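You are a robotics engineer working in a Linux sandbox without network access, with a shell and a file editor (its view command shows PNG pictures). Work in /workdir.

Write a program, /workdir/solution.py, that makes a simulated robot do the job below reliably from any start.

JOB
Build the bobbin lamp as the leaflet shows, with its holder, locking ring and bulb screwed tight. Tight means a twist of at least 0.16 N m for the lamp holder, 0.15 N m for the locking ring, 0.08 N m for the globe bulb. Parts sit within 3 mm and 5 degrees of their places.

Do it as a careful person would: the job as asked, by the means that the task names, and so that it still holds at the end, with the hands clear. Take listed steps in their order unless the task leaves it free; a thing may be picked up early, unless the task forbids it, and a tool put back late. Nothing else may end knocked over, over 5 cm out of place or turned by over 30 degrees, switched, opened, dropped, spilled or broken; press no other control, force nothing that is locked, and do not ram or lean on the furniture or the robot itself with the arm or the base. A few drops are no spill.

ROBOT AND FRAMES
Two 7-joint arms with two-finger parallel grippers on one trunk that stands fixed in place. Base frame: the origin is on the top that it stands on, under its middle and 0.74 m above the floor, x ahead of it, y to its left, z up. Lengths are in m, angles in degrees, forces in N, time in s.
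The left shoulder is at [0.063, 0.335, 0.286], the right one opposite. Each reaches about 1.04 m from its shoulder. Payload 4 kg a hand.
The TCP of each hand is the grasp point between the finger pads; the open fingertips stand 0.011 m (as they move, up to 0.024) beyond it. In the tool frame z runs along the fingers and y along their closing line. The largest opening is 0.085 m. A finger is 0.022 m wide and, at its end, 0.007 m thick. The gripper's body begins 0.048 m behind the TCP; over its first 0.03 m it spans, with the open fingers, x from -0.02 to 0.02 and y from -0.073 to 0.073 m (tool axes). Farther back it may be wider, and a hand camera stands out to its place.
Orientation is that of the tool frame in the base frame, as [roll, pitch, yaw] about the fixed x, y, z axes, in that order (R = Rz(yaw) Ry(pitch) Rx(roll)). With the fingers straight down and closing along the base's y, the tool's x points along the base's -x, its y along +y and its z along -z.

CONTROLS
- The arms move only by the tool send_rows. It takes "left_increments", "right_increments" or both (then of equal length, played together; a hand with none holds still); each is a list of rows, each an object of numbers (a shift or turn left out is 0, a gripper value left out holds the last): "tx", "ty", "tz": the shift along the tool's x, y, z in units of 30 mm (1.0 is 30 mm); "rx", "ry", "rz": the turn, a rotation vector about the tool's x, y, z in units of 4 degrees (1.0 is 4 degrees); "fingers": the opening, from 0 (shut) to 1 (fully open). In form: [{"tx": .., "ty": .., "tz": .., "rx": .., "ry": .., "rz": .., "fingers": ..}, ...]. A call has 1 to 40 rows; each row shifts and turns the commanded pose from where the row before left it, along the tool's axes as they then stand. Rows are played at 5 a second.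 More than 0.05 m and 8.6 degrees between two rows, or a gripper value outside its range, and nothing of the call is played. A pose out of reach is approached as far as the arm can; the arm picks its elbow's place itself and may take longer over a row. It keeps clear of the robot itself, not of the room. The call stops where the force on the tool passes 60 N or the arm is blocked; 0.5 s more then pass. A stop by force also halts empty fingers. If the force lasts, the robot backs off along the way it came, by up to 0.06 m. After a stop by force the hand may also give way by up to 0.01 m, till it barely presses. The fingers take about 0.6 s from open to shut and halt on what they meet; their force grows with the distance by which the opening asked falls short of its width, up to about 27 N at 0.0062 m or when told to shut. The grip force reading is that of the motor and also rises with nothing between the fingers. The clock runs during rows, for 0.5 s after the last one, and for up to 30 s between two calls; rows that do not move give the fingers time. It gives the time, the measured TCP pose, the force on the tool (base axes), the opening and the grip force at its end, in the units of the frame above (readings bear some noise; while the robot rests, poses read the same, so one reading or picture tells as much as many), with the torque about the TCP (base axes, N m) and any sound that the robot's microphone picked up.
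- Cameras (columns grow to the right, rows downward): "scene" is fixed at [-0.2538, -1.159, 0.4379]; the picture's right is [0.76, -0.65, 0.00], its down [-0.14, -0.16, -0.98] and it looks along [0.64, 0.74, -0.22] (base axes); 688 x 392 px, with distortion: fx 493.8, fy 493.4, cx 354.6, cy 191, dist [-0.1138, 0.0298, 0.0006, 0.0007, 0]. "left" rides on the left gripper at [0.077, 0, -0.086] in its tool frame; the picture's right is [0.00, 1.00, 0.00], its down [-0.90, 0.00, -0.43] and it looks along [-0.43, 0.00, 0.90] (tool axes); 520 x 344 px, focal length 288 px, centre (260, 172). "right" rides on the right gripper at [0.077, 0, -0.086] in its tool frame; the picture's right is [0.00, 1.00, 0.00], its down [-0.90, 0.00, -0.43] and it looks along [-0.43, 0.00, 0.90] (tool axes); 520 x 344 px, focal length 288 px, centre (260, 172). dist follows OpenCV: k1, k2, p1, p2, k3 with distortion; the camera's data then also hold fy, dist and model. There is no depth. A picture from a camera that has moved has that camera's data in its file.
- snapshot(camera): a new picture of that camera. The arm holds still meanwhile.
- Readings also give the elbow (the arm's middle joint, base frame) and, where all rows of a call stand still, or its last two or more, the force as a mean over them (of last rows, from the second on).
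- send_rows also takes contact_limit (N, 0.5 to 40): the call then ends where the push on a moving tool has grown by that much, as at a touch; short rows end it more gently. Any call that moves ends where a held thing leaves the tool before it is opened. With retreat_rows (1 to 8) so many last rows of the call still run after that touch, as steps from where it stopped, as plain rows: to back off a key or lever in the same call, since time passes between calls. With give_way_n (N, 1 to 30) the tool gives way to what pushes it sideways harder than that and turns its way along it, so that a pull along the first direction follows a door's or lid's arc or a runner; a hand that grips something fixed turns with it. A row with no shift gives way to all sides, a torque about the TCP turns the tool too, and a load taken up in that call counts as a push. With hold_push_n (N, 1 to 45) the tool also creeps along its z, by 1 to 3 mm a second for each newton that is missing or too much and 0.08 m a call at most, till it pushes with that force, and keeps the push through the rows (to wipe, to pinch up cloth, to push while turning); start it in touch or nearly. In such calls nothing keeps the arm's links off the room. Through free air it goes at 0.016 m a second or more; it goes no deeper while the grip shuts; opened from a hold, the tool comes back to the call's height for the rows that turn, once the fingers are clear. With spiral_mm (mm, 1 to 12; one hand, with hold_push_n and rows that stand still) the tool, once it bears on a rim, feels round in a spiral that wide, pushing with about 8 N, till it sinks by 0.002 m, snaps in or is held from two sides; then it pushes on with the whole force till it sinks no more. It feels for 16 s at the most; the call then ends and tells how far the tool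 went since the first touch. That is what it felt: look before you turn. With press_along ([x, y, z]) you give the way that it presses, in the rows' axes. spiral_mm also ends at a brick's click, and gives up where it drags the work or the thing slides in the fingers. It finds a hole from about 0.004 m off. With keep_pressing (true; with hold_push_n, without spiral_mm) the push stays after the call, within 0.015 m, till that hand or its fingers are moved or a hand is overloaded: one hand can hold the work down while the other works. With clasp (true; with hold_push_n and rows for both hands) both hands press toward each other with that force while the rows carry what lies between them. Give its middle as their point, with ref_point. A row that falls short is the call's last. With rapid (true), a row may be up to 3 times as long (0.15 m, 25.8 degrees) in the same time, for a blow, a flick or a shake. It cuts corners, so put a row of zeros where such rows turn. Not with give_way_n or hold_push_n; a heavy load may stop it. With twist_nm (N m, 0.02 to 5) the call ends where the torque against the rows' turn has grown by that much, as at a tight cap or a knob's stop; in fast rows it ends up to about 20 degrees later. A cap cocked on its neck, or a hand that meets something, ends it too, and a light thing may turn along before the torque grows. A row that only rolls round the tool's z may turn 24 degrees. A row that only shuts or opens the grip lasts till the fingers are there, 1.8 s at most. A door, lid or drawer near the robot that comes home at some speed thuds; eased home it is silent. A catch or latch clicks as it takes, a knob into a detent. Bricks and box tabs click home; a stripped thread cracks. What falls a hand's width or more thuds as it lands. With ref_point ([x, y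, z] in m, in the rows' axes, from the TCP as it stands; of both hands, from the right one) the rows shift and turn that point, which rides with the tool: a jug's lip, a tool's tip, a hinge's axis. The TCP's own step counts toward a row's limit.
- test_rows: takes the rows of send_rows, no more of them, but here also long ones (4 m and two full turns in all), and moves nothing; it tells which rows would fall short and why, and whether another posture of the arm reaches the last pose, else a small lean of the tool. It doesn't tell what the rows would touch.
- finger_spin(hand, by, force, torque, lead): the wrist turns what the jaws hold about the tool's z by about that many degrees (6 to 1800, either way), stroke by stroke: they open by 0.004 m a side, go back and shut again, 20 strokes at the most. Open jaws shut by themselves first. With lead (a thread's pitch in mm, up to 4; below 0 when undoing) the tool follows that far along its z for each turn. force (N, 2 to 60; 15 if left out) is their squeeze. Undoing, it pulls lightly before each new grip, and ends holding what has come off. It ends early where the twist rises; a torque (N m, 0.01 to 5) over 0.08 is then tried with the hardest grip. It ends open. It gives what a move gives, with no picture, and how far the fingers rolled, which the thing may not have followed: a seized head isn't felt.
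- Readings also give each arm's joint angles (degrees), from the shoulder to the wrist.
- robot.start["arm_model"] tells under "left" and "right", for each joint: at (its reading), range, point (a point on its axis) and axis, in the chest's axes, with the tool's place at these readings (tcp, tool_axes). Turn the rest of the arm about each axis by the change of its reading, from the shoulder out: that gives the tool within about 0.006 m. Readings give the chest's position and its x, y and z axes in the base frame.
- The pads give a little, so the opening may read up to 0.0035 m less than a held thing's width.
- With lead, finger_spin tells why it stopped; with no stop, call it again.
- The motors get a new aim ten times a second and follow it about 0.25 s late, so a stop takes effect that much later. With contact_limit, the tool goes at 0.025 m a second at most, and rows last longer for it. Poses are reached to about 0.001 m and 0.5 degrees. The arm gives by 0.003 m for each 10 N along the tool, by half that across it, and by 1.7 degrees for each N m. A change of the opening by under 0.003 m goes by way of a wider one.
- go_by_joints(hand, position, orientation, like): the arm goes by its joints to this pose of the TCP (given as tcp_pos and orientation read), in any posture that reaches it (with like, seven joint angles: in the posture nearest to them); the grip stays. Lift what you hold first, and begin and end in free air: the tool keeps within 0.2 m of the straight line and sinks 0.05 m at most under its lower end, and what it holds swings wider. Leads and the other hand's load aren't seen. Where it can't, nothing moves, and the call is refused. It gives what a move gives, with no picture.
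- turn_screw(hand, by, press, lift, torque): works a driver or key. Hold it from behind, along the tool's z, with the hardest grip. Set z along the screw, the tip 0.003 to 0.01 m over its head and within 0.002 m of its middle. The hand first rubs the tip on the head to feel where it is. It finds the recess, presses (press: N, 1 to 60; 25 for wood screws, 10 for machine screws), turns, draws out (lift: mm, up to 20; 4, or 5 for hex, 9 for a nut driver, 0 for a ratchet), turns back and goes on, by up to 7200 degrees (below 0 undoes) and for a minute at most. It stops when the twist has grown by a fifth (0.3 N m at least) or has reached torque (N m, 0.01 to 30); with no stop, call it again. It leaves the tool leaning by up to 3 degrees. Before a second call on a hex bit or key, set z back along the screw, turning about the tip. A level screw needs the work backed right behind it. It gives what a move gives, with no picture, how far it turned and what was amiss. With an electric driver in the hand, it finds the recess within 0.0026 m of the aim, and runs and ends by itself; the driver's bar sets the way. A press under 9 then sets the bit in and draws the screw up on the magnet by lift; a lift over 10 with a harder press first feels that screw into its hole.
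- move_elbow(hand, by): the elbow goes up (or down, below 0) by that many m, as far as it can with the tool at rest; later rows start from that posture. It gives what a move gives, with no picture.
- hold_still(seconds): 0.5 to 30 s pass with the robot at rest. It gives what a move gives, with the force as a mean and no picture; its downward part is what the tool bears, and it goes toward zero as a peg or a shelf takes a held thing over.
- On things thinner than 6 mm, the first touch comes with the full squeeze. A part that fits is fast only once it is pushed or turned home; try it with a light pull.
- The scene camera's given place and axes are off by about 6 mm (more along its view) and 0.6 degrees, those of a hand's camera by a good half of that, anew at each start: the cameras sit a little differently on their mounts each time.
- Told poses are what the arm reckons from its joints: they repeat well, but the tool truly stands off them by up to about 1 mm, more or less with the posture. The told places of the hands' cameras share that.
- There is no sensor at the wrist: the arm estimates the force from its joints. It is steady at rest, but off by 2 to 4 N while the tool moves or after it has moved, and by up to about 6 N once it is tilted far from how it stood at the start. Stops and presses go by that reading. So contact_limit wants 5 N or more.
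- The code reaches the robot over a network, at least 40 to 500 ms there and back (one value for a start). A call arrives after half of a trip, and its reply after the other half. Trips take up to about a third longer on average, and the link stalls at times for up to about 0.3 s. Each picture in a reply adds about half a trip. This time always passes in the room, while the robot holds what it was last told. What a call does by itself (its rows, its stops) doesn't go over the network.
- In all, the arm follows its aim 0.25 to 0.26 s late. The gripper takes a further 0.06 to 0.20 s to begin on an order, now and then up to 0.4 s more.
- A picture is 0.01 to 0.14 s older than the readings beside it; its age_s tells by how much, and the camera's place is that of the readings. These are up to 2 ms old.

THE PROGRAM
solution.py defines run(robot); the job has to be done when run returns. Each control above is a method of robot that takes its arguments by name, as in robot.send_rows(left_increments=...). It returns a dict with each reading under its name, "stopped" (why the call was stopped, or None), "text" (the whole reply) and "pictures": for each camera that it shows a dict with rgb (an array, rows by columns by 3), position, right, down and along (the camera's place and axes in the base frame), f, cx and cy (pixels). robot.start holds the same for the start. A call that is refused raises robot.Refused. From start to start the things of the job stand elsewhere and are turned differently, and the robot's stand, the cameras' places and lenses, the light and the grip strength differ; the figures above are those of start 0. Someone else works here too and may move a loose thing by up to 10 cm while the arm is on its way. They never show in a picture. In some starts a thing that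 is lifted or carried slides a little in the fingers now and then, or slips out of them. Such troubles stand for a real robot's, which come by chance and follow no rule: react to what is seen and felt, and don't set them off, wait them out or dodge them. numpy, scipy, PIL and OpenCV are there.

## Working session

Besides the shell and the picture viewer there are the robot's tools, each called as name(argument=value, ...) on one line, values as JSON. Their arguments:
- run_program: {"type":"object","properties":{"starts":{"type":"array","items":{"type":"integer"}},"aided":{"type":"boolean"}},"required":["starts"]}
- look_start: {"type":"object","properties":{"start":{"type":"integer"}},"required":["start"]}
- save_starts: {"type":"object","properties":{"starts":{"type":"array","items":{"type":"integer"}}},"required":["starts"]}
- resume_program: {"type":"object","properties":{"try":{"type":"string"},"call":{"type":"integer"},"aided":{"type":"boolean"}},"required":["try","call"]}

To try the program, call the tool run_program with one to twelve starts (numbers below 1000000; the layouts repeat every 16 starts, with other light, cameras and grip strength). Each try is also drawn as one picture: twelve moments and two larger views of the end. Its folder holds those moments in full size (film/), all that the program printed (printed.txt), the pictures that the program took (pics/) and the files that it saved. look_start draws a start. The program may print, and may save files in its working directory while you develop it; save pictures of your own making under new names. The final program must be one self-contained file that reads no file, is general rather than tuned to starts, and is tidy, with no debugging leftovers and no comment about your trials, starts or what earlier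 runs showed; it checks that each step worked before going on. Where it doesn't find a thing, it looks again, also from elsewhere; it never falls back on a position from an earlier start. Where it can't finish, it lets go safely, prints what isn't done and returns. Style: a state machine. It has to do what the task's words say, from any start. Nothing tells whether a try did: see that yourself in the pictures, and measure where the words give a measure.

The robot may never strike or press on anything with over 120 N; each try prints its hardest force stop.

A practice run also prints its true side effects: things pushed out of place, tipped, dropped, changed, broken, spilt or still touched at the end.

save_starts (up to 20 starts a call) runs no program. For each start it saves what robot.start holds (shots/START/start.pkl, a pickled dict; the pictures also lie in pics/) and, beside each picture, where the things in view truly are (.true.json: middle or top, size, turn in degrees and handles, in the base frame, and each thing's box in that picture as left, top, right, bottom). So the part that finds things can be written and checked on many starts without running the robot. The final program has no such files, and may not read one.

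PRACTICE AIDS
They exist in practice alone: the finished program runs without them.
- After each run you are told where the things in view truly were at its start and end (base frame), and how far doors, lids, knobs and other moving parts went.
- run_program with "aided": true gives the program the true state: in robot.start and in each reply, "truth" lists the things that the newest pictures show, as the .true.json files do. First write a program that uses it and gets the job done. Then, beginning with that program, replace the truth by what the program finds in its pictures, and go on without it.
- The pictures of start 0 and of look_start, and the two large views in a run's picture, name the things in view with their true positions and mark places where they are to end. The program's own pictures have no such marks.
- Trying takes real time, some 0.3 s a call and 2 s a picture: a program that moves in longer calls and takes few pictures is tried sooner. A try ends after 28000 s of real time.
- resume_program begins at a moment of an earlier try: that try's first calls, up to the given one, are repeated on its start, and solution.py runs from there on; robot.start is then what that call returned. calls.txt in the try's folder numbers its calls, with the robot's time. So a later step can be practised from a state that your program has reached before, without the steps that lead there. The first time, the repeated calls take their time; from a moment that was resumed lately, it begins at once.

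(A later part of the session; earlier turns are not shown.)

```bash
cd /workdir && cat dev/src/i_job.py
```

```text
# ---------------------------------------------------------------- the job

@dataclass
class Thread:
    pitch: float     # mm
    turns: float
    torque: float    # N m
    force: float     # N


@dataclass
class Step:
    """A step of the leaflet: the part, the height at which it ends, what it goes on, and its thread."""
    name: str
    kind: str
    seat: float
    post: str = "rod"
    thread: Thread = None

    @property
    def rest(self):
        """The height at which the part comes to rest before it is screwed."""
        return self.seat + (self.thread.pitch * MM * self.thread.turns if self.thread else 0)


STEPS = [Step("blue bobbin", "blue", 0.050), Step("first spacer", "spacer", 0.064),
         Step("cream bobbin", "cream", 0.078), Step("second spacer", "spacer", 0.092),
         Step("red bobbin", "red", 0.106), Step("third spacer", "spacer", 0.120),
         Step("green bobbin", "green", 0.134), Step("fourth spacer", "spacer", 0.148),
         Step("pink bobbin", "pink", 0.162), Step("neck collar", "collar", 0.178),
         Step("lamp holder", "holder", 0.214, "rod", Thread(1.0, 3.0, 0.28, 20)),
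         Step("shade", "shade", 0.241, "holder"),
         Step("locking ring", "ring", 0.226, "holder", Thread(3.0, 2.0, 0.26, 20)),
         Step("globe bulb", "bulb", 0.278, "holder", Thread(2.8, 1.9, 0.16, 15))]


def eye_pose(eye, heading, tilt):
    axes = facing(heading, tilt)
    return Pose(np.array(eye) - axes @ CAMERA_AT, axes)


OVERVIEW = [eye_pose((0.42, -0.17, 0.43), 180, 0), eye_pose((0.56, -0.15, 0.45), 180, -15),
            eye_pose((0.73, -0.17, 0.43), 180, -35), eye_pose((0.58, -0.22, 0.46), 110, -30)]
SECOND_OVERVIEW = [eye_pose((0.66, -0.28, 0.47), 230, -25), eye_pose((0.5, -0.1, 0.5), 200, -20),
                   eye_pose((0.36, -0.25, 0.48), 130, -15)]
HALF_HIDDEN = 0.0013  # a part between the fingers is this much nearer to the camera than its fit says
LONGEST_SLIDE = 0.088  # down the rod, once a part is let go
MOST_TRIES, MOST_STATES = 10, 120


class State(Enum):
    """The states of the job; each is done by the method of its name, which returns the next."""
    MAKE_ROOM, SURVEY, CHOOSE, SEARCH, APPROACH, CLOSE_IN, GRASP, CARRY, INSERT, SCREW, CHECK = range(11)
    SET_DOWN, RECOVER, LEAVE, GIVE_UP, END = range(11, 16)


class Job:
    def __init__(self, robot):
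        self.robot = robot
        self.arm, self.other_arm = Arm(robot, "right"), Arm(robot, "left")
        self.mount, self.gains = np.zeros(6), np.full(3, 1 / 160)
        self.bench = self.stock = None
        self.todo, self.lamp, self.shunned = list(STEPS), [], []
        self.target = self.plan = self.load = None
        self.tries = self.states = 0
        self.tight = False
        self.trouble = None

    def run(self):
        state = State.MAKE_ROOM
        while state is not State.END:
            try:
                self.states += 1
                if self.states == MOST_STATES:
                    raise Stuck("it makes no headway")
                state = getattr(self, state.name.lower())()
            except Slipped:
                state = State.RECOVER
            except (Stuck, self.robot.Refused) as trouble:
                state = State.END if self.trouble else State.GIVE_UP
                self.trouble = self.trouble or str(trouble)
        if self.todo:
            print(f"Stopped, as {self.trouble}. Not done: {', '.join(step.name for step in self.todo)}.")
        else:
            print("The lamp is built.")

    # ------------------------------------------------------------ helpers

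    @property
    def step(self):
        return self.todo[0]

    @property
    def post(self):
        return next(part for part in self.lamp if part.kind == self.step.post)

    @property
    def entry(self):
        """The height at which the part meets the top of its post."""
        lead = HUB_BOTTOM if self.step.kind == "shade" else SHAPES[self.step.kind].bottom
        return self.post.pose.place[2] + self.post.shape.top - lead

    @property
    def lamp_top(self):
        return max(part.pose.place[2] + part.shape.top for part in self.lamp)

    @property
    def held(self):
        """The held part's pose in the base frame."""
        return self.arm.pose * self.load.pose

    def on_post(self, height):
        return np.r_[self.post.pose.place[:2], height]

    def wanted(self):
        return Counter(step.kind for step in self.todo[bool(self.load):])

    def candidates(self):
        """The loose parts for the step at hand; none unless those for the later steps are there as well."""
        count = self.wanted()[self.step.kind]
        known = [part for part in self.stock.likeliest(self.step.kind, count) if part.score > Stock.FAIR]
        return known if len(known) == count else []

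    def room(self, without=None):
        loose = [part for kind, count in self.wanted().items() for part in self.stock.likeliest(kind, count)]
        return Room(self.bench, [part for part in loose if not part.same(without)], self.lamp, self.shunned)

    def failed(self, what):
        print(f"{self.step.name if self.todo else 'leaving'}: {what}")
        self.tries += 1
        if self.tries > MOST_TRIES and not self.trouble:
            raise Stuck(f"the {self.step.name} went wrong too often")

    def look(self):
        view = self.arm.look()
        gains = board_gains(view)
        if gains is not None:
            self.gains = self.gains * np.mean(gains / self.gains) if self.bench else gains
        view.balance(self.gains)
        view.remount(self.mount, 3)
        return view

    def look_round(self):
        """Takes a picture into the stock. Returns the parts of the wanted kind that it shows."""
        return [part for part in self.stock.update(self.look(), self.wanted(), self.lamp) if part.kind == self.step.kind]

    def target_stayed(self, leeway):
        """Looks for the target and takes the nearest such part for it. Tells whether it lies as it did."""
        before = self.target
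        self.target = min(self.look_round(), key=before.distance, default=before)
        return self.target is not before and self.target.distance(before) < leeway and (
            before.kind == "bulb" or angle(self.target.pose.z, before.pose.z) < 15)

    def travel(self, goal, opening=None):
        """Goes to a pose over all that is in the way. Tells whether it got there."""
        arm = self.arm
        for _ in range(2):
            arm.raise_elbow()
            arm.follow(route(arm.aim, goal, self.room(), max(arm.opening, opening or 0), self.load), opening=opening)
            if np.linalg.norm(arm.pose.place - goal.place) < 0.005 and turn_between(arm.pose, goal) < 3:
                return True
            self.rise(0.04)
        self.shunned.append(goal)
        self.failed("the arm does not get through")
        return False

    def rise(self, height):
        self.arm.follow([reachable(bearing(self.arm.aim.shifted(height * UP)))], step=0.02)

    def hand_for(self, axes, place):
        """The hand's pose with these axes that brings the held part to a place."""
        return Pose(place - axes @ self.load.pose.place, axes)

    def bring(self, *heights, **options):
        """Moves the held part along the axis of its post through these heights."""
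        self.arm.follow([self.arm.aim.shifted(self.on_post(height) - self.held.place) for height in heights], **options)

    def hook_on(self, axes):
        """Tips the shade toward the hand, hooks the low edge of its hub's hole against the holder and rights it there."""
        inward = unit(self.load.pose.place[1] * axes[:, 1] * [1, 1, 0])
        hub = self.load.pose.of([0, 0, HUB_BOTTOM])
        poses = []
        for across, height, tilt in ((-7, 9, 10), (-7, 4, 10), (-7, -2, 10), (3, -2.5, 10), (3, -3, 6), (3, -4, 2), (2, -4.5, 0)):
            tipped = turn(np.radians(tilt) * np.cross(inward, UP)) @ axes
            poses.append(Pose(self.on_post(self.entry + HUB_BOTTOM + height * MM) + across * MM * inward - tipped @ hub, tipped))
        self.arm.follow(poses[:2])
        self.arm.follow(poses[2:], step=0.0015)

    def let_go(self):
        """Opens the fingers. Returns the part as it was held."""
        part, self.load = replace(self.load, pose=self.held), None
        self.arm.open(self.plan.hold.grip.opening)
        return part

    def placing_on_post(self, hold, room):
        step = self.step
        slides_down = step.post == "rod" and not step.thread
        return plan_placing(hold, Pose(self.on_post(step.rest)), self.lamp_top + 0.02 - hold.part.shape.bottom, room,
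                            min(self.entry - step.rest - 0.008, LONGEST_SLIDE) if slides_down else 0.0)

    def plan_for_target(self, most_turn=360):
        room = self.room(without=self.target)

        def later(hold):
            placing = self.placing_on_post(hold, room)
            return placing.cost if placing else 14

        return plan_grasp(self.target, room, 0 if self.step.thread else -20, later, self.arm.aim, most_turn)

    def back_off(self):
        """Gives up a grasp and goes back along its lane."""
        self.shunned.append(self.plan.lane[0])
        self.arm.follow(self.plan.lane[1 if self.arm.pose.place[2] < self.plan.lane[1].place[2] else 2:])

    def fit_load(self, view):
        """Finds how the part sits in the fingers. Tells whether the picture bears that out."""
        best = fit_held(view, self.load.kind, self.load.pose)
        if best.score < 0.75:
            rivals = [fit_held(view, best.kind, self.load.pose.nudged(slide)) for slide in SLIDES]
            rival = max(rivals, key=lambda part: part.score)
            best = rival if rival.score > 1.3 * best.score else best
        if best.score > 0.3:
            self.load = best
        return best.score > 0.3

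    def fit_post(self, view):
        """Finds where plinth and post stand now, as the plinth has a little play."""
        if self.load.kind != "shade":
            view.paint(view.free, (view.hand * self.load.pose).of(self.load.shape.skin), 0, 2)
        at_foot = copy(view)
        at_foot.free = view.free.copy()
        for part in self.lamp:
            view.paint(at_foot.free, part.pose.of(part.shape.skin), 0, 3)
        plinth, post = self.bench.plinth, self.post
        for reach in (4, 3, 2, 2):
            shift = plinth.place - self.bench.plinth.place
            found = sum(part_edges(view, post.kind, post.pose.shifted(shift), reach), [plinth_edges(at_foot, plinth, reach)])

            def moved(step):
                return plinth.nudged(np.array([step[0], step[1], 0, 0, 0, step[2]]))

            def misses(step):
                return np.concatenate([edges.misses(view.project((moved(step) * plinth.inverse()).of(edges.points)))
                                       for edges in found])

            weights = np.concatenate([edges.weights for edges in found])
            plinth = moved(robust_step(misses, weights, 3, 0.6 * reach,
                                       lambda step: np.r_[(shift[:2] + step[:2]) / 0.0003, step[2] / 0.01]))
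        self.lamp = [replace(part, pose=part.pose.shifted(plinth.place - self.bench.plinth.place)) for part in self.lamp]
        self.bench.plinth = plinth

    # ------------------------------------------------------------ states

    def make_room(self):
        """Takes the left arm out of the way and lifts the right one."""
        left, right = self.other_arm, self.arm
        left.follow([LEFT_REST])
        if np.linalg.norm(left.pose.place - LEFT_REST.place) > 0.03:
            raise Stuck("the left arm does not get out of the way")
        right.follow([right.aim.shifted(max(0.0, 0.35 - right.aim.place[2]) * UP)])
        if not (right.go_by_joints(OVERVIEW[0]) or right.follow([OVERVIEW[0]])):
            raise Stuck("the right arm does not get over the bench")
        return State.SURVEY

    def views_from(self, poses):
        views = []
        for pose in poses:
            self.arm.follow([reachable(numbers) for numbers in np.linspace(bearing(self.arm.aim), bearing(pose), 5)[1:]])
            views.append(self.look())
            views[-1].remount(self.mount, 12)
        return views

    def survey(self):
        """Finds board, plinth and leaflet, learns from them how the camera sits, and takes stock of the parts."""
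        views = []
        for poses in (OVERVIEW, SECOND_OVERVIEW):
            views += self.views_from(poses)
            board = rectangle(views, "beech", BOARD_SIZE[2], BOARD_SIZE)
            plinth = rectangle(views, "walnut", PLINTH_TOP, (PLINTH_WIDTH, PLINTH_WIDTH))
            if board and plinth:
                views += self.views_from([Pose(plinth.of([0, 0, ROD_TOP + 0.05]), facing(heading)) for heading in (100, 200, 300)])
                self.mount, board, plinth, share = calibrate(views, board, plinth)
                if share > 0.6:
                    break
                self.arm.follow([self.arm.aim.shifted(0.1 * UP)])
        else:
            raise Stuck("the board and the plinth were not found")
        for view in views:
            view.remount(self.mount, 3)
        self.bench = Bench(board, plinth, find_leaflet(views))
        self.stock, self.lamp = Stock(self.bench), [Part("rod", Pose(plinth.of([0, 0, ROD_TOP])))]
        for view in views:
            self.stock.update(view, self.wanted(), self.lamp)
        return State.CHOOSE

    def choose(self):
        """Picks the part for the step at hand."""
        if not self.todo:
            return State.LEAVE
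        if not self.candidates():
            return State.SEARCH
        self.target = min(self.candidates(), key=self.post.distance)
        return State.APPROACH

    def lookouts(self):
        """Poses to search from: round where the part was last, over the bench, and at the lamp's foot from all sides."""
        room = self.room()
        if self.target:
            yield vantage(self.target.middle * [1, 1, 0], 0.36, room, FULL_OPENING)
        yield from OVERVIEW + SECOND_OVERVIEW
        for heading in range(0, 360, 45):
            yield vantage(self.on_post(0.03), 0.34, room, FULL_OPENING, [heading], (50, 40, 60))
        for x, y in product((0.25, 0.5, 0.75, 1.0), (-0.3, 0.0)):
            yield vantage(np.array([x, y, 0.0]), 0.32, room, FULL_OPENING)

    def search(self):
        for pose in filter(None, self.lookouts()):
            self.travel(pose, FULL_OPENING)
            self.look_round()
            if self.candidates():
                return State.CHOOSE
        raise Stuck(f"the {self.step.name} is nowhere to be seen")

    def approach(self):
        """Goes over the part and looks whether it still lies there."""
        self.plan = self.plan_for_target()
        if not self.plan:
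            self.failed("no free grasp, looking again")
            self.stock.forget(self.target)
            return State.SEARCH
        if not self.travel(self.plan.lane[-1], self.plan.hold.grip.opening):
            return State.APPROACH
        before = self.target
        if self.target_stayed(0.008):
            return State.CLOSE_IN
        if self.target is before:
            self.stock.forget(before)
            return State.SEARCH
        return State.APPROACH

    def close_in(self):
        """Comes down to the part, with another look on the way, till the fingers are round it."""
        plan = self.plan_for_target(most_turn=25)
        if not plan:
            return State.APPROACH
        self.plan = plan
        there = self.arm.follow(plan.lane[:1:-1], opening=plan.hold.grip.opening) and self.target_stayed(0.005)
        plan = there and self.plan_for_target(most_turn=15)
        if plan:
            self.plan = plan
            self.arm.follow(plan.lane[2::-1], step=0.005, opening=plan.hold.grip.opening, contact_limit=8)
            if np.linalg.norm(self.arm.pose.place - plan.lane[0].place) < 0.003:
                return State.GRASP
            self.failed("the fingers met something on the way down")
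        self.back_off()
        return State.APPROACH

    def grasp(self):
        """Shuts the fingers on the part, if it is still between them, and lifts it."""
        grip, planned, kind = self.plan.hold.grip, self.plan.hold.part.pose, self.step.kind
        view = self.look()
        seen = refit(view, self.bench, self.target)
        if seen.distance(self.target) > 0.005 or confirm(view, kind, seen.pose) < 0.25:
            self.back_off()
            return State.APPROACH
        self.arm.shut()
        if not 0.9 * grip.width - 0.003 < self.arm.opening < grip.width + 0.004:
            self.failed("the grip missed")
            self.arm.open(grip.opening)
            self.back_off()
            return State.APPROACH
        held = view.hand.inverse() * seen.pose
        axis = unit(held.z * [1, 0, 1]) if kind != "bulb" else planned.z
        self.load = Part(kind, Pose(np.array([held.place[0], planned.place[1], held.place[2]]), swing(UP, axis)))
        self.arm.holding = True
        self.stock.forget(self.target)
        self.arm.follow(self.plan.lane[1:2], step=0.006)
        self.arm.follow(self.plan.lane[2:], step=0.025)
        return State.CARRY

    def carry(self):
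        """Brings the part beside the top of its post, where one picture shows both."""
        placing = self.placing_on_post(Hold(self.load, self.plan.hold.grip), self.room())
        if not placing:
            return State.SET_DOWN
        aside = -unit(placing.axes[:, 0] * [1, 1, 0]) * min(self.load.shape.radius + 0.018, 0.045)
        height = max(self.post.pose.place[2] + self.post.shape.top + 0.02, self.lamp_top + 0.012) - self.load.shape.bottom
        if not self.travel(self.hand_for(placing.axes, self.on_post(height) + aside)):
            self.shunned.append(self.hand_for(placing.axes, self.on_post(height)))
            return State.CARRY
        view, before = self.look(), self.load
        if not self.fit_load(view):
            self.failed("it does not show in the fingers as it should")
            return State.SET_DOWN
        self.fit_post(view)
        nearer = HALF_HIDDEN * unit(view.camera.place - self.held.place) * [1, 1, 0]
        self.load = replace(self.load, pose=self.load.pose.shifted(nearer @ view.hand.axes))
        return State.CARRY if angle(self.load.pose.z, before.pose.z) > 10 else State.INSERT

    def insert(self):
        """Lowers the part over its post, feeling for a touch, and lets go once it is well on."""
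        step, arm, entry = self.step, self.arm, self.entry
        start = self.held.place[2]
        axes = swing(self.held.z, UP) @ arm.aim.axes
        drop = shortfall(self.hand_for(axes, self.on_post(step.rest)), self.plan.hold.grip, self.room())
        low = step.rest + (-0.001 if step.thread else drop + 0.0005)
        caught = max(entry - 0.007, low + 0.003)
        arm.follow([self.hand_for(axes, self.on_post(height)) for height in (start, entry + 0.009)], step=0.02)
        if step.kind == "shade":
            self.hook_on(axes)
            self.bring(entry - 0.011, step=0.002, contact_limit=6)
            self.fit_load(self.look())
        else:
            self.bring(entry + 0.003)
            self.bring(entry + 0.002, max(low, entry - 0.005), step=0.001, contact_limit=6)
            if self.held.place[2] > entry - 0.003:
                arm.feel_in(8)
        for _ in range(2):
            if low + 0.002 < self.held.place[2] < entry - 0.003:
                arm.follow([arm.aim.shifted((low - self.held.place[2]) * UP)], step=0.004, contact_limit=7)
        if self.held.place[2] > caught:
            self.shunned.append(arm.aim)
            self.failed("it does not go on")
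            arm.follow([arm.aim.shifted((start + 0.01 - min(entry, self.held.place[2])) * UP)], step=0.01)
            return State.CARRY
        self.let_go()
        return State.SCREW if step.thread else State.CHECK

    def screw(self):
        """Turns the part home with the hand upright, till the torque holds without further turning."""
        step, arm, thread, grip = self.step, self.arm, self.step.thread, GRIPS[self.step.kind][0]
        needed, rolled = 360 * thread.turns, 0.0

        def upright(height):
            across = arm.aim.axes[:, 1]
            place = self.on_post(height + grip.height - grip.depths[0] + fingertip(grip.width))
            return Pose(place, facing(np.degrees(np.arctan2(-across[0], across[1]))))

        if np.linalg.norm(arm.aim.place - upright(step.rest).place) > 0.04:
            if not self.travel(Pose(upright(step.rest + 0.08).place, OVERVIEW[0].axes), grip.opening):
                return State.SCREW
        elif angle(arm.aim.z, -UP) > 5:
            arm.follow([arm.aim.shifted(-0.025 * arm.aim.z), upright(step.rest + 0.025)], step=0.01)
        for _ in range(6):
            height = max(step.seat, step.rest - rolled / 360 * thread.pitch * MM)
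            arm.follow([upright(height)], step=0.005, opening=grip.opening)
            turned, resists = arm.spin(max(needed - rolled, 0) + 120, thread.force, thread.torque, thread.pitch)
            rolled += turned
            if resists and turned < 15:
                self.tight = rolled > 0.6 * needed
                if not self.tight:
                    self.failed("it jams before it is home")
                    arm.spin(-rolled - 90, thread.force, 2 * thread.torque, -thread.pitch)
                    arm.open(grip.opening)
                return State.CHECK
        self.failed("it does not get tight")
        return State.CHECK

    def check(self):
        """Draws the hand up and looks whether the part sits in its place."""
        step, arm = self.step, self.arm
        unscrewed = step.thread and not self.tight
        seat = Pose(self.on_post(step.rest if unscrewed else step.seat))
        top = max(self.lamp_top, seat.place[2] + SHAPES[step.kind].top)
        arm.follow([arm.aim.shifted(max(0.01, top + 0.045 - arm.aim.place[2]) * UP)], step=0.025)
        for headings in (None, (210, 180), (120, 150), (280, 250)):
            if headings:
                self.travel(vantage(seat.place, 0.24, self.room(), FULL_OPENING, headings, (65, 55)) or OVERVIEW[1], FULL_OPENING)
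            if sits_at(self.look(), step.kind, seat):
                break
        else:
            self.failed("it does not sit in its place")
            self.target, self.tight = Part(step.kind, seat), False
            return State.SEARCH
        if unscrewed:
            return State.SCREW
        self.lamp.append(Part(step.kind, seat))
        self.todo.pop(0)
        self.target, self.tight, self.shunned, self.tries, self.states = None, False, [], 0, 0
        return State.CHOOSE

    def set_down(self):
        """Stands the held part on a free spot of the board, to take it anew."""
        room, shape, hold = self.room(), self.load.shape, Hold(self.load, self.plan.hold.grip)
        extent = max(shape.radius, -shape.bottom)
        footprint = np.vstack([circle(extent * share) for share in (0, 0.5, 1)])
        spots = [self.bench.board.of([x, y, 0]) for x, y in product(np.arange(-0.3, 0.33, 0.02), np.arange(-0.1, 0.11, 0.02))]
        free = [spot for spot in spots if np.linalg.norm((spot - self.post.middle)[:2]) > 0.14 + extent
                and room.wide.floor.at(spot + footprint).max() < BOARD_SIZE[2] + MM]
        free.sort(key=lambda spot: np.linalg.norm(spot - self.arm.aim.place) + 2 * abs(spot[0] - self.post.middle[0]))
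        as_it_lay = self.plan.lane[0].axes @ self.load.pose.axes
        for axes, spot in product((np.eye(3), as_it_lay), free[:60]):
            spot = np.r_[spot[:2], self.bench.resting(self.load.kind, Pose(spot, axes))]
            placing = plan_placing(hold, Pose(spot, axes), spot[2] + 0.08, room, 0.002)
            if placing:
                break
        else:
            raise Stuck(f"there is no place to set the {self.step.name} down")
        if not self.travel(self.hand_for(placing.axes, spot + 0.03 * UP)):
            return State.SET_DOWN
        self.arm.follow([self.hand_for(placing.axes, spot - 0.002 * UP)], step=0.004, contact_limit=6)
        self.target = self.let_go()
        self.arm.follow([self.arm.aim.shifted(0.08 * UP)], step=0.02)
        return State.SEARCH

    def recover(self):
        """Sees where a part that slipped has got to."""
        self.target = self.let_go()
        self.failed("it slipped out of the fingers")
        if self.target.spacing(self.post) < 0.012:
            return State.CHECK
        self.rise(0.04)
        return State.SEARCH

    def leave(self):
        self.travel(RIGHT_REST, FULL_OPENING)
        return State.END

    def give_up(self):
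        for _ in range(3):
            if self.load:
                self.set_down()
        return State.LEAVE if self.bench else State.END


def run(robot):
    Job(robot).run()
```

```bash
cd /workdir && cat dev/src/a_core.py dev/src/b1_kit.py dev/src/b2_hand.py dev/src/g_arm.py
```

```text
"""Builds the bobbin lamp with the right arm, guided by the camera on its hand."""
import re
from collections import Counter
from contextlib import suppress
from copy import copy
from dataclasses import dataclass, field, replace
from enum import Enum
from functools import lru_cache
from itertools import product

import cv2
import numpy as np
from scipy.spatial.transform import Rotation

MM = 0.001
UP = np.array([0.0, 0.0, 1.0])


# ---------------------------------------------------------------- geometry

def unit(vector):
    return np.asarray(vector, float) / np.linalg.norm(vector)


def wrap(degrees):
    return (degrees + 180) % 360 - 180


def angle(a, b):
    return np.degrees(np.arccos(np.clip(unit(a) @ unit(b), -1, 1)))


def turn(vector):
    """The matrix of a rotation vector in radians."""
    return cv2.Rodrigues(np.asarray(vector, float))[0]


def about_y(degrees):
    return turn([0, np.radians(degrees), 0])


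def about_z(degrees):
    return turn([0, 0, np.radians(degrees)])


def swing(a, b):
    """The smallest rotation that takes direction a to direction b."""
    pivot = np.cross(a, b)
    if np.linalg.norm(pivot) < 1e-9:
        pivot = np.cross(a, [0.6, 0.8, 0])
    return turn(unit(pivot) * np.radians(angle(a, b)))


def circle(radius, z=0.0, count=48):
    phi = np.arange(count) * 2 * np.pi / count
    return np.column_stack([radius * np.cos(phi), radius * np.sin(phi), np.full(count, z)])


def box_corners(low, high):
    return np.stack(np.meshgrid(*zip(low, high)), -1).reshape(-1, 3).astype(float)


@dataclass
class Pose:
    """A place and the three axes (as columns) of a frame."""
    place: np.ndarray
    axes: np.ndarray = field(default_factory=lambda: np.eye(3))

    @property
    def z(self):
        return self.axes[:, 2]

    def of(self, points):
        return np.asarray(points) @ self.axes.T + self.place

    def inverse(self):
        return Pose(-self.place @ self.axes, self.axes.T)

    def __mul__(self, other):
        return Pose(self.of(other.place), self.axes @ other.axes)

    def shifted(self, shift):
        return Pose(self.place + shift, self.axes)

    def nudged(self, step):
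        """Shifted by step[:3] and turned about its own place by step[3:]."""
        return Pose(self.place + step[:3], turn(step[3:]) @ self.axes)


def turn_between(a, b):
    """The angle between two poses, in degrees."""
    return np.degrees(np.arccos(np.clip((np.sum(a.axes * b.axes) - 1) / 2, -1, 1)))


# ---------------------------------------------------------------- the kit

class Shape:
    """A solid of revolution about z.

    Its pieces are convex: a tone and corners (radius, z) in mm. Its bores are (radius, z, facing):
    the rim of a narrow hole in the end that faces up (1) or down (-1). A window is the radius of a
    hole that is wide enough to look through.
    """

    def __init__(self, pieces, bores=(), window=0):
        self.tones = [tone for tone, _ in pieces]
        self.pieces = [np.vstack([circle(r * MM, z * MM) for r, z in corners]) for _, corners in pieces]
        self.bores = [(r * MM, z * MM, facing) for r, z, facing in bores]
        self.window = window * MM
        self.skin = np.vstack(self.pieces)
        self.radius = self.skin[:, 0].max()
        self.bottom, self.top = self.skin[:, 2].min(), self.skin[:, 2].max()
        main = np.vstack([piece for piece, tone in zip(self.pieces, self.tones) if tone == self.tones[0]])
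        self.middle = UP * (main[:, 2].min() + main[:, 2].max()) / 2


def washer(tone, upper_corners, bore, window=0):
    top = max(z for _, z in upper_corners)
    corners = upper_corners + [(r, -z) for r, z in upper_corners]
    return Shape([(tone, corners)], [(bore, top, 1), (bore, -top, -1)], window)


def bobbin(tone, radius):
    return washer(tone, [(radius, 3.3), (radius - 2.8, 7.7), (radius - 7.5, 10)], 5.9)


GLOBE = [(22.5 * np.cos(a), 22.5 * np.sin(a)) for a in np.radians(np.arange(-30, 90, 10))]
SHAPES = {
    "blue": bobbin("blue", 27),
    "cream": bobbin("cream", 25),
    "red": bobbin("red", 23),
    "green": bobbin("green", 21),
    "pink": bobbin("pink", 19),
    "spacer": washer("brass", [(14, 3.2), (13.2, 4)], 5.7, window=5.6),
    "collar": washer("black", [(11, 5.2), (10.2, 6)], 5.7),
    "ring": washer("black", [(21, 5), (20, 6)], 14.6, window=14.3),
    "holder": Shape([("white", [(14, 3), (14, 28), (13, 29)]), ("white", [(11, -16), (19, -12), (19, 3)]),
                     ("brass", [(10, -29), (11, -28), (11, -16)])], [(7.6, 29, 1), (5.5, -29, -1)]),
    "bulb": Shape([("white", GLOBE + [(7.2, -33.5)]), (None, [(7, -33.5), (7, -51), (5.5, -52.5)])]),
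    "shade": Shape([("orange", [(85, -50.5), (85, 50.5)])], window=83),
    "rod": Shape([("brass", [(5, -20), (5, -1), (4, 0)]), (None, [(5, -154), (5, -20)])]),
}
HUB_RADII, HUB_BOTTOM, HUB_TOP = (0.021, 0.015), -0.024, -0.021
BOARD_SIZE = np.array([0.8, 0.3, 0.012])
PLINTH_WIDTH, PLINTH_TOP = 0.12, 0.040
ROD_RADIUS, ROD_TOP = 0.005, 0.194


# ---------------------------------------------------------------- the hand

FULL_OPENING = 0.085
CAMERA_AT = np.array([0.077, 0.0, -0.087])
CAMERA_LOOK = unit([-0.43, 0.0, 0.903])


def fingertip(opening):
    """How far the fingertips stand beyond the TCP."""
    return np.sqrt(0.0571 ** 2 - (min(opening, FULL_OPENING) / 2 - 0.0049) ** 2) - 0.032


def finger_blocks(opening):
    """The fingers and their links as convex blocks: (half width along x, corners in y and z)."""
    y, tip = opening / 2, fingertip(opening)
    pad = [(y, tip), (y + 0.007, tip), (y + 0.014, tip - 0.034), (y + 0.014, tip - 0.04), (y, tip - 0.04)]
    links = [(y + 0.002, tip - 0.041), (y + 0.014, tip - 0.036), (y + 0.031, tip - 0.048),
             (0.073, -0.072), (0.073, -0.095), (0.0, -0.095), (0.0, -0.066)]
    return [(half, np.array(corners) * [side, 1])
            for side in (1, -1) for half, corners in ((0.011, pad), (0.02, links))]


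# ---------------------------------------------------------------- the arm

SHOULDER = np.array([0.06, -0.33, 0.2858])
UPPER_ARM, FOREARM, WRIST_TO_TCP = 0.4207, 0.3143, 0.3095
DOWN = np.diag([-1.0, 1.0, -1.0])


def facing(heading, tilt=0.0):
    """The axes of a hand that points down with its camera looking along the heading, its fingers tilted that way."""
    return about_z(heading) @ about_y(-tilt) @ DOWN


LEFT_REST = Pose(np.array([0.45, 0.23, 0.47]), facing(15))
RIGHT_REST = Pose(np.array([0.40, -0.36, 0.38]), facing(180))


def posture(pose):
    """The right arm's joint angles for a pose, with the elbow at its highest, and the places of elbow and wrist."""
    wrist = pose.place - WRIST_TO_TCP * pose.z
    reach = wrist - SHOULDER
    bend = np.arccos(np.clip((reach @ reach - UPPER_ARM ** 2 - FOREARM ** 2) / (2 * UPPER_ARM * FOREARM), -1, 1))
    yaw = np.degrees(np.arctan2(reach[1], reach[0]))
    pitch = angle(reach, UP) - np.degrees(np.arctan2(FOREARM * np.sin(bend), UPPER_ARM + FOREARM * np.cos(bend)))
    upper_arm = about_z(yaw) @ about_y(pitch)
    rest = (upper_arm @ turn([0, bend, 0])).T @ pose.axes
    hand = [-np.arctan2(rest[1, 2], rest[0, 2]), np.arccos(np.clip(rest[2, 2], -1, 1)), np.arctan2(rest[2, 1], rest[2, 0])]
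    return np.r_[yaw, pitch, 0, np.degrees([bend] + hand)], SHOULDER + UPPER_ARM * upper_arm[:, 2], wrist


def strain(pose):
    """How awkward a pose is for the right arm; infinite where it is out of reach or too near the left hand."""
    (_, _, _, bend, twist, flex, roll), _, wrist = posture(pose)
    apart = np.hypot(np.linalg.norm((wrist - LEFT_REST.place)[:2]), max(0.0, LEFT_REST.place[2] - wrist[2]))
    if not (14 < bend < 141 and 15 < flex < 112 and abs(twist) < 100 and abs(roll) < 150 and apart > 0.135):
        return np.inf
    near_limits = max(0, 28 - bend, bend - 132) + max(0, 30 - flex, flex - 102)
    return (roll / 110) ** 2 + (twist / 70) ** 2 + near_limits / 12 + max(0, 0.18 - apart) / 0.03


class Slipped(Exception):
    """The held part has left the fingers."""


class Stuck(Exception):
    """A step cannot be done."""


class Arm:
    """One arm. Its moves start from its aim: the place that it reads, with the axes that it was last told."""

    def __init__(self, robot, side):
        self.robot, self.side = robot, side
        self.holding = False
        self.read(robot.start)
        self.mount = self.pose.inverse() * told_pose(robot.start["pictures"][side])

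    def read(self, reply, told=None):
        axes = Rotation.from_euler("xyz", reply[self.side + "_orientation"], degrees=True).as_matrix()
        self.pose = Pose(np.array(reply[self.side + "_tcp_pos"], float), axes)
        self.aim = Pose(self.pose.place, told.axes) if told and turn_between(told, self.pose) < 1 else self.pose
        self.opening = reply[self.side + "_gripper_width"]
        self.joints = reply[self.side + "_joint angles"]
        self.stopped, self.text = reply.get("stopped"), reply.get("text", "")

    def look(self):
        picture = self.robot.snapshot(camera=self.side)["pictures"][self.side]
        return View(picture, told_pose(picture) * self.mount.inverse(), self.opening)

    def send(self, rows, aim, **options):
        """Plays rows that end at this aim. Tells whether they were played out."""
        self.read(self.robot.send_rows(**{self.side + "_increments": rows}, **options), aim)
        if self.holding and ("left the tool" in self.text or self.opening < 0.0015):
            self.holding = False
            raise Slipped
        return not self.stopped and "out of reach" not in self.text

    def follow(self, poses, step=0.035, opening=None, **options):
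        """Goes through these poses along straight lines. Tells whether it got to the last one."""
        rows, aims = [], [self.aim]
        for goal in poses:
            start = aims[-1]
            shift, swivel = goal.place - start.place, Rotation.from_matrix(start.axes.T @ goal.axes).as_rotvec()
            count = int(max(np.linalg.norm(shift) / step, np.degrees(np.linalg.norm(swivel)) / 7)) + 1
            for share in np.arange(1, count + 1) / count:
                numbers = np.r_[shift @ aims[-1].axes / 0.03, np.degrees(swivel) / 4] / count
                rows.append(dict(zip(("tx", "ty", "tz", "rx", "ry", "rz"), numbers.tolist())))
                aims.append(Pose(start.place + share * shift, start.axes @ turn(share * swivel)))
        if opening is not None:
            rows[0]["fingers"] = min(1.0, float(opening) / FULL_OPENING)
        return all(self.send(rows[k:k + 40], aims[min(k + 40, len(rows))], **options) for k in range(0, len(rows), 40))

    def open(self, opening):
        self.holding = False
        self.send([{"fingers": min(1.0, float(opening) / FULL_OPENING)}], self.aim)

    def shut(self):
        self.send([{"fingers": 0.0}], self.aim)

    def go_by_joints(self, pose):
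        """Goes to a pose in free air with the elbow up. Tells whether it could."""
        try:
            self.read(self.robot.go_by_joints(
                hand=self.side, position=pose.place.tolist(), like=posture(pose)[0].tolist(),
                orientation=Rotation.from_matrix(pose.axes).as_euler("xyz", degrees=True).tolist()), pose)
        except self.robot.Refused:
            return False
        return not self.stopped

    def raise_elbow(self):
        if abs(self.joints[2]) > 32:
            with suppress(self.robot.Refused):
                self.read(self.robot.move_elbow(hand=self.side, by=0.15))

    def feel_in(self, force):
        """Pushes down and feels round for the hole."""
        self.send([{"tz": 0.0}] * 3, None, hold_push_n=force, spiral_mm=4, press_along=(-UP @ self.aim.axes).tolist())

    def spin(self, degrees, force, torque, pitch):
        """Turns what is between the fingers. Tells how far they rolled and whether the torque was reached."""
        self.holding = False
        self.read(self.robot.finger_spin(hand=self.side, by=float(degrees), force=force, torque=torque, lead=pitch))
        rolled = re.search(r"rolled: *(-?[\d.]+)", self.text)
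        return abs(float(rolled.group(1))) if rolled else 0.0, "rose to the torque" in self.text
```

```bash
cd /workdir && cat dev/src/h_plan.py; cat dev/debug.py
```

```text
# ---------------------------------------------------------------- keeping clear

def box_points(low, high, spacing):
    """Points all over the faces of a box."""
    grid = np.stack(np.meshgrid(*[np.linspace(a, b, int((b - a) / spacing) + 2) for a, b in zip(low, high)]), -1).reshape(-1, 3)
    return grid[np.any(np.isclose(grid, low) | np.isclose(grid, high), axis=1)]


HAND_BODY = np.vstack([box_points((-0.02, -0.04, -0.078), (0.02, 0.04, -0.047), 0.007),
                       box_points((0.04, -0.025, -0.125), (0.11, 0.025, -0.075), 0.008),
                       box_points((0.0, -0.05, -0.2), (0.085, 0.05, -0.15), 0.012)]
                      + [circle(radius, -0.078, 32) for radius in (0.027, 0.036)]
                      + [circle(0.047, z, 32) for z in np.arange(-0.078, -0.36, -0.01)])
FOREARM_GIRTH = np.array([[0, y, z] for y, z in ((-1, 0), (-0.7, -0.7), (0, -1), (0.7, -0.7), (1, 0))]) * 0.05


@lru_cache(maxsize=None)
def hand_points(millimetres):
    """Points all over the hand at an opening, in the tool's frame."""
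    points = [HAND_BODY]
    for half, corners in finger_blocks(millimetres * MM):
        spacing = half / 2.5
        rim = np.vstack([np.linspace(a, b, int(np.linalg.norm(b - a) / spacing) + 1, endpoint=False)
                         for a, b in zip(corners, np.roll(corners, -1, axis=0))])
        points += [np.column_stack([np.full(len(rim), x), rim]) for x in np.linspace(-half, half, 6)]
    return np.vstack(points)


def arm_points(pose, opening, load=None):
    """Points all over the forearm, the hand and the part that it holds, in the base frame."""
    joints, elbow, wrist = posture(pose)
    forearm = np.linspace(1.15 * elbow - 0.15 * wrist, wrist, 40)[:, None] + FOREARM_GIRTH @ about_z(joints[0]).T
    points = [forearm.reshape(-1, 3), pose.of(hand_points(round(opening / MM)))]
    if load:
        points += [(pose * load.pose).of(load.shape.skin * [share, share, 1]) for share in (1, 0.7, 0.4)]
    return np.vstack(points)


class Space:
    """Bench, loose parts and lamp, all widened by a margin. The room under the lamp's shade counts as free."""

    def __init__(self, bench, loose, lamp, margin):
        self.floor, self.canopy, self.eaves = Relief(bench.obstacles(margin).heights), Relief(), np.inf
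        for part in loose + [part for part in lamp if part.kind != "shade"]:
            for piece in part.shape.pieces:
                self.floor.add(part.pose.of(piece), margin)
        for shade in (part for part in lamp if part.kind == "shade"):
            rim = shade.pose.of(circle(shade.shape.radius, shade.shape.top))
            self.canopy.add(shade.pose.of(circle(shade.shape.radius, HUB_TOP)))
            for stretch in zip(rim, np.roll(rim, 1, axis=0)):
                self.canopy.add(np.array(stretch), margin + 0.007)
            self.eaves = shade.pose.place[2] + shade.shape.bottom - margin - 0.007

    def gap(self, points, open_sky=False):
        """How far these points are above what is under them; with open_sky, the shade reaches down to the table."""
        roofed = open_sky | (points[:, 2] > self.eaves)
        return np.min(points[:, 2] - np.maximum(self.floor.at(points), self.canopy.at(points) * roofed))


class Room:
    """The space as it is now, with the margins for close work, for comfort and for travel."""

    def __init__(self, bench, loose, lamp, shunned):
        self.tight, self.roomy, self.wide = (Space(bench, loose, lamp, margin) for margin in (0.0015, 0.006, 0.02))
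        self.shunned = shunned

    def effort(self, pose):
        """The strain of a pose, and more for each time that a pose like it has led to nothing."""
        return strain(pose) + 2 * sum(np.linalg.norm((pose.place - other.place)[:2]) < 0.05 and turn_between(pose, other) < 25
                                      for other in self.shunned)

    def admits(self, pose, opening, load=None):
        """Whether the hand can stand here, and get here from straight above."""
        return strain(pose) < np.inf and self.roomy.gap(arm_points(pose, opening, load), open_sky=True) > 0.005


def azimuth(place):
    return np.degrees(np.arctan2(place[1] - SHOULDER[1], place[0] - SHOULDER[0]))


def bearing(pose):
    """A pose as six numbers that blend well: its place, its lean, and its heading as seen from the shoulder."""
    lean = swing(-UP, pose.z)
    across = lean.T @ pose.axes[:, 1]
    heading = np.degrees(np.arctan2(-across[0], across[1]))
    return np.r_[pose.place, Rotation.from_matrix(lean).as_rotvec()[:2], wrap(heading - azimuth(pose.place) - 180)]


def reachable(numbers):
    """The pose for these six numbers, leant away from the shoulder or toward it as far as the arm needs."""
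    place, outward = numbers[:3], about_z(azimuth(numbers))
    axes = turn(np.r_[numbers[3:5], 0]) @ facing(numbers[5] + azimuth(place) + 180)
    for lean in sorted(range(-50, 51, 2), key=abs):
        pose = Pose(place.copy(), outward @ about_y(lean) @ outward.T @ axes)
        if strain(pose) < np.inf:
            return pose
    return Pose(place.copy(), axes)


def arch(heights):
    """The lowest curve without a dip that passes over these heights."""
    heights = heights.copy()
    for first in range(len(heights) - 2):
        slopes = (heights[first + 1:] - heights[first]) / np.arange(1, len(heights) - first)
        heights[first + 1] = heights[first] + slopes.max()
    return heights


def route(start, goal, room, opening, load):
    """Poses that take the hand and its load up, over everything in the way, and down to the goal."""
    ends = bearing(start), bearing(goal)
    change = ends[1] - ends[0]
    count = int(max(np.linalg.norm(change[:3]) / 0.025, np.degrees(np.linalg.norm(change[3:5])) / 5, abs(change[5]) / 5)) + 2
    stations = np.linspace(*ends, count)
    for _ in range(4):
        lifts = [max(0, 0.022 - room.wide.gap(arm_points(reachable(station), opening, load), open_sky=True))
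                 for station in stations]
        stations[:, 2] = arch(np.minimum(stations[:, 2] + lifts, 0.45))
    return [reachable(station) for station in stations] + [goal]


def vantage(point, distance, room, opening, headings=range(0, 360, 30), slopes=(90, 75, 60, 45)):
    """The easiest pose from which the camera sees a point a little above the picture's middle, or None."""
    choices = []
    for heading, slope in product(headings, slopes):
        axes = facing(heading, 72 - slope)
        sight = about_z(heading) @ about_y(slope) @ [1, 0, 0]
        pose = Pose(point - distance * sight - axes @ CAMERA_AT, axes)
        choices.append((room.effort(pose) + (90 - slope) / 40, pose))
    return next((pose for _, pose in sorted(choices, key=lambda choice: choice[0]) if room.admits(pose, opening)), None)


# ---------------------------------------------------------------- grasping and placing

@dataclass
class Grip:
    """Where a part is held."""
    width: float
    depths: tuple            # how far behind the fingertips: as liked, and at the least
    height: float = 0.0      # along the part's axis
    room: float = 1.0        # how far below that height the fingers may reach
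    sides: tuple = (0.0,)    # how far from the part's axis
    play: float = 0.012      # how much wider the fingers open

    @property
    def opening(self):
        return self.width + self.play


GRIPS = {kind: [Grip(2 * SHAPES[kind].radius, (0.0065, 0.004))] for kind in ("blue", "cream", "red", "green", "pink")}
GRIPS.update(spacer=[Grip(0.028, (0.005, 0.0025))], collar=[Grip(0.022, (0.004, 0.002))],
             ring=[Grip(0.042, (0.0035, 0.002))], bulb=[Grip(0.045, (0.009, 0.006))],
             holder=[Grip(0.028, (0.009, 0.005), height=0.016, room=0.011), Grip(0.038, (0.007, 0.005), height=-0.0045)],
             shade=[Grip(0.005, (0.016,), height=0.0505, sides=(-0.084, 0.084), play=0.03)])


@dataclass(eq=False)
class Hold:
    """A part in the fingers: its pose in the tool's frame, and the grip."""
    part: Part
    grip: Grip


def holds(kind, liked):
    """The ways to hold a part, each with a cost; 'liked' is the best tilt of the fingers to its axis."""
    most = 120 if kind in ("holder", "bulb") else 70
    for rank, grip in enumerate(GRIPS[kind]):
        for tilt, depth, shift, side in product(range(-most, most + 1, 10), grip.depths, (0, 0.003, 0.006), grip.sides):
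            slant = np.radians(abs(tilt))
            lowest = max(depth * np.cos(slant), -SHAPES[kind].radius * np.cos(slant)) + (0.011 - shift) * np.sin(slant)
            if (tilt or not shift) and lowest < grip.room:
                axes = facing(0, tilt).T
                point = np.array([np.sign(tilt) * shift, side, fingertip(grip.width) - depth])
                cost = rank + abs(tilt - liked) / 12 + (depth < grip.depths[0]) + shift / 0.006
                yield Hold(Part(kind, Pose(point - grip.height * axes[:, 2], axes)), grip), cost


@dataclass
class Grasp:
    """A hold, and the hand's poses from where it takes it up to where it can travel."""
    hold: Hold
    lane: list


def lane_to(hand, hold, room):
    """A free way down to a grasp, straight or slanting, and its cost; None where there is none."""
    grip = hold.grip
    if room.tight.gap(arm_points(hand, grip.width)) < 0.0008:
        return None
    lifted = hand.shifted(0.012 * UP)
    for way, length, cost in ((UP, 0.1, 0), (-hand.z, 0.1, 0.3), (unit(-hand.z * [1, 1, 0.4]), 0.12, 1)):
        lane = [hand, lifted, lifted.shifted(0.025 * way), lifted.shifted(length * way)]
        if room.admits(lane[-1], grip.opening, hold.part):
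            passed = lane[:-1] + [lifted.shifted(share * length * way) for share in (0.12, 0.45, 0.7)]
            points = np.vstack([arm_points(pose, grip.opening) for pose in passed])
            carried = np.vstack([arm_points(pose, grip.width, hold.part) for pose in passed[2:]])
            if min(room.tight.gap(points), room.tight.gap(carried) + 0.01 * (way is UP)) > 0.0008:
                return lane, cost + strain(lane[-1]) / 4 + 2 * (room.roomy.gap(points) < 0)
    return None


def plan_grasp(part, room, liked, later, present, most_turn):
    """The best free grasp of a part, or None. later(hold) is the cost that a hold brings on afterwards."""
    choices = []
    turned = [part.pose * Pose(np.zeros(3), about_z(heading)) for heading in range(0, 360, 10)]
    for hold, cost in holds(part.kind, liked):
        back = hold.part.pose.inverse()
        for hand in (pose * back for pose in turned):
            if hand.z[2] < -0.4 and turn_between(present, hand) < most_turn:
                choices.append((cost + room.effort(hand) + turn_between(present, hand) / 150, hand, hold))
    best, least, afterwards = None, np.inf, {}
    for cost, hand, hold in sorted(choices, key=lambda choice: choice[0]):
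        if cost >= least:
            break
        free = cost + afterwards.get(hold, 0) < least and lane_to(hand, hold, room)
        if free:
            if hold not in afterwards:
                afterwards[hold] = later(hold)
            if cost + free[1] + afterwards[hold] < least:
                best, least = Grasp(hold, free[0]), cost + free[1] + afterwards[hold]
    return best


def shortfall(hand, grip, room):
    """How much higher than this the hand has to stay, shut or opened."""
    return max(0.0, 0.001 - room.tight.gap(np.vstack([arm_points(hand, width) for width in (grip.width, grip.opening)])))


@dataclass
class Placing:
    """The hand's axes for setting a part down, and how awkward that is."""
    axes: np.ndarray
    cost: float


def plan_placing(hold, goal, top, room, most_drop):
    """The best way to lower a held part from the height 'top' to a pose, turned any way about the vertical, or None."""
    best = None
    for heading in range(0, 360, 15):
        hand = Pose(goal.place, about_z(heading) @ goal.axes) * hold.part.pose.inverse()
        cost = strain(hand.shifted((top - goal.place[2]) * UP))
        if cost < (best.cost if best else np.inf):
            drop = shortfall(hand, hold.grip, room)
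            cost += room.effort(hand.shifted(drop * UP)) + max(0, drop - 0.045) / 0.012 + max(0, drop - 0.07) / 0.003
            if drop <= most_drop and cost < (best.cost if best else np.inf):
                best = Placing(hand.axes, cost)
    return best


# ======== debug wrapper (never part of the final program)
import pickle as _pk, time as _time, traceback as _tb
_LOG = open("log.txt", "w", buffering=1)
_NAME = {0.052: 'blue', 0.048: 'cream', 0.044: 'red', 0.041: 'green', 0.037: 'pink'}
_D = dict(clock=0.0, truth=None, n=0, views=[], state='', job=None, last=None)
def _kind(t):
    n = t['name']
    if 'bobbin' in n: return _NAME.get(t['size'][0], n)
    return {'brass spacer': 'spacer', 'neck collar': 'collar', 'leaf shade': 'shade', 'lamp holder': 'holder', 'locking ring': 'ring', 'globe bulb': 'bulb', 'lamp plinth': 'plinth'}.get(n, n)
def _say(*a): print('%5.0f' % _D['clock'], *a, file=_LOG)
def _v(x, k=1e3, d=1): return '(' + ','.join('%.*f' % (d, k * y) for y in x) + ')'
def _true(kind, place):
    ts = [t for t in _D['truth'] or [] if _kind(t) == kind]
    return min(ts, key=lambda t: np.linalg.norm(np.array(t['centre']) - place), default=None)
def _err(kind, pose):
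    c = pose.of([0, 0, -0.015 if kind == 'bulb' else 0]); t = _true(kind, c)
    return '' if t is None else 'err%s tilt %.0f/%d' % (_v(c - t['centre']), angle(pose.z, UP), t['tilt'])
class _Robot:
    def __init__(s, r): s.r = r; s.start = r.start; s.Refused = r.Refused
    def __getattr__(s, name):
        def call(**k):
            try: o = getattr(s.r, name)(**k)
            except s.r.Refused as e:
                _say('   REFUSED', name, str(e)[:200]); raise
            _D['n'] += 1; _D['clock'] = o.get('clock', _D['clock'])
            if name == 'snapshot': _D['truth'] = o.get('truth'); _D['pic'] = o['pictures']['right']
            else:
                _D['last'] = o
                ex = [l for l in o['text'].split('\n') if not l.startswith(('left_', 'right_', 'chest', 'clock', 'stops so', 'right joints allow', 'left joints allow'))]
                ex = ' '.join(ex).replace('stopped: None', '').replace(' (right hand)', '').replace('the force on the tool changed by as much as was asked', 'TOUCH').strip(); ex = re.sub('; the commanded pose.*', '', ex)
                if o.get('stopped') or 'reach' in ex or 'heard' in ex or name != 'send_rows' or 'spiral_mm' in k or 'left_increments' in k:
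                    _say('   #%d %s' % (_D['n'], name), _v(o['right_tcp_pos']), 'F', _v(o['right_contact_force'], 1), 'w%.1f' % (o['right_gripper_width'] * 1e3), 'q', _v(o['right_joint angles'], 1, 0), ex[:330], o['left_elbow'] if 'left_increments' in k else '')
            return o
        return call
def _wrap(cls, name, after, before=None):
    f = getattr(cls, name)
    def g(self, *a, **k):
        if before: before(self)
        r = f(self, *a, **k); after(self, r, *a); return r
    setattr(cls, name, g)
def _enter(st):
    def b(j):
        _D['state'] = st; _D['job'] = j
        _say('%s %s #%d' % (st.upper(), j.step.kind if j.todo else '', _D['n']), 'q3=%.0f' % j.arm.joints[2] if abs(j.arm.joints[2]) > 8 else '')
    return b
for _s in State:
    if _s is not State.END: _wrap(Job, _s.name.lower(), lambda *a: None, _enter(_s.name.lower()))
def _look(j, v):
    _D['views'].append(dict(n=_D['n'], state=_D['state'], pic=_D['pic'], hand=(v.hand.place, v.hand.axes), opening=v.opening, mount=j.mount, gains=j.gains, truth=_D['truth'],
        kind=j.step.kind if j.todo else None, load=j.load and (j.load.kind, j.load.pose.place, j.load.pose.axes), target=j.target and (j.target.kind, j.target.pose.place, j.target.pose.axes),
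        lamp=[(p.kind, p.pose.place) for p in j.lamp], bench=j.bench and (j.bench.board.place, j.bench.board.axes, j.bench.plinth.place, j.bench.plinth.axes, j.bench.leaflet)))
_wrap(Job, 'look', _look)
_wrap(Job, 'failed', lambda j, r, w: None, None)
_f = Job.failed
def _failed(j, w): _say('  !! FAILED', w); _f(j, w)
Job.failed = _failed
_wrap(Job, 'survey', lambda j, r: _say('   mount', _v(j.mount), 'plinth', _v(j.bench.plinth.place), ' '.join('%s:%.2f' % (p.kind[:3], p.score) for p in j.stock.parts)))
_wrap(Job, 'target_stayed', lambda j, r, l: _say('   #%d seen' % _D['n'], r, _v(j.target.pose.place, 1e3, 0), 's%.2f' % j.target.score, _err(j.target.kind, j.target.pose)))
def _plan(j, g, *a):
    if g is None: _say('   NO PLAN')
    elif j.plan is None or turn_between(j.plan.lane[0], g.lane[0]) > 5 or np.linalg.norm(j.plan.hold.part.pose.place - g.hold.part.pose.place) > 1e-4:
        h = g.hold.part.pose
        _say('   plan a%.0f roll%.0f held%s way%s' % (-np.degrees(np.arctan2(h.z[0], -h.z[2])), bearing(g.lane[0])[5], _v(h.place), _v(unit(g.lane[-1].place - g.lane[1].place), 1)))
_wrap(Job, 'plan_for_target', _plan)
_wrap(Job, 'fit_load', lambda j, r, v: _say('   #%d load' % _D['n'], r, 's%.2f' % j.load.score, _v(j.load.pose.place), 'a%.0f' % -np.degrees(np.arctan2(j.load.pose.z[0], -j.load.pose.z[2])), _err(j.load.kind, v.hand * j.load.pose), 'w%.1f' % (v.opening * 1e3)))
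def _post(j, r, v):
    t = _true('plinth' if j.step.post == 'rod' else 'holder', j.post.pose.place)
    _say('   post', _v(j.post.pose.place[:2]), 'err' + _v(j.post.pose.place[:2] - t['centre'][:2]) if t else '')
_wrap(Job, 'fit_post', _post)
_wrap(Arm, 'shut', lambda a, r: _say('   shut w%.1f' % (a.opening * 1e3), 'off', _v(a.pose.place - _D['job'].plan.lane[0].place)))
_wrap(Job, 'bring', lambda j, r, *h: _say('   #%d bring' % _D['n'], _v(j.held.place - j.on_post(h[-1])), 'to %.1f' % (h[-1] * 1e3), 'F', _v(_D['last']['right_contact_force'], 1)))
_s0 = sits_at
def sits_at(view, kind, seat):
    pose = fit_part(view, kind, seat, upright_prior(seat.place, 0.002, 0.0005), (6, 4, 3, 2)); r = _s0(view, kind, seat)
    _say('   #%d sits' % _D['n'], r, _v(pose.place - seat.place), 'o%.2f v%.2f' % edge_support(view, kind, pose)[:2], 'f%.2f' % filling(view, kind, pose))
    return r
_wrap(Job, 'let_go', lambda *a: None, lambda j: _say('   open at', _v(j.held.place - j.on_post(0)), 'F', _v(_D['last']['right_contact_force'], 1)))
def run(robot):
    t0 = _time.time()
    try:
        Job(_Robot(robot)).run()
    except Exception:
        _say(_tb.format_exc()); print(_tb.format_exc()[-600:])
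    _say('real %.0f s, cpu %.0f s' % (_time.time() - t0, _time.process_time()))
    _pk.dump(_D['views'], open('views.pkl', 'wb'))
```

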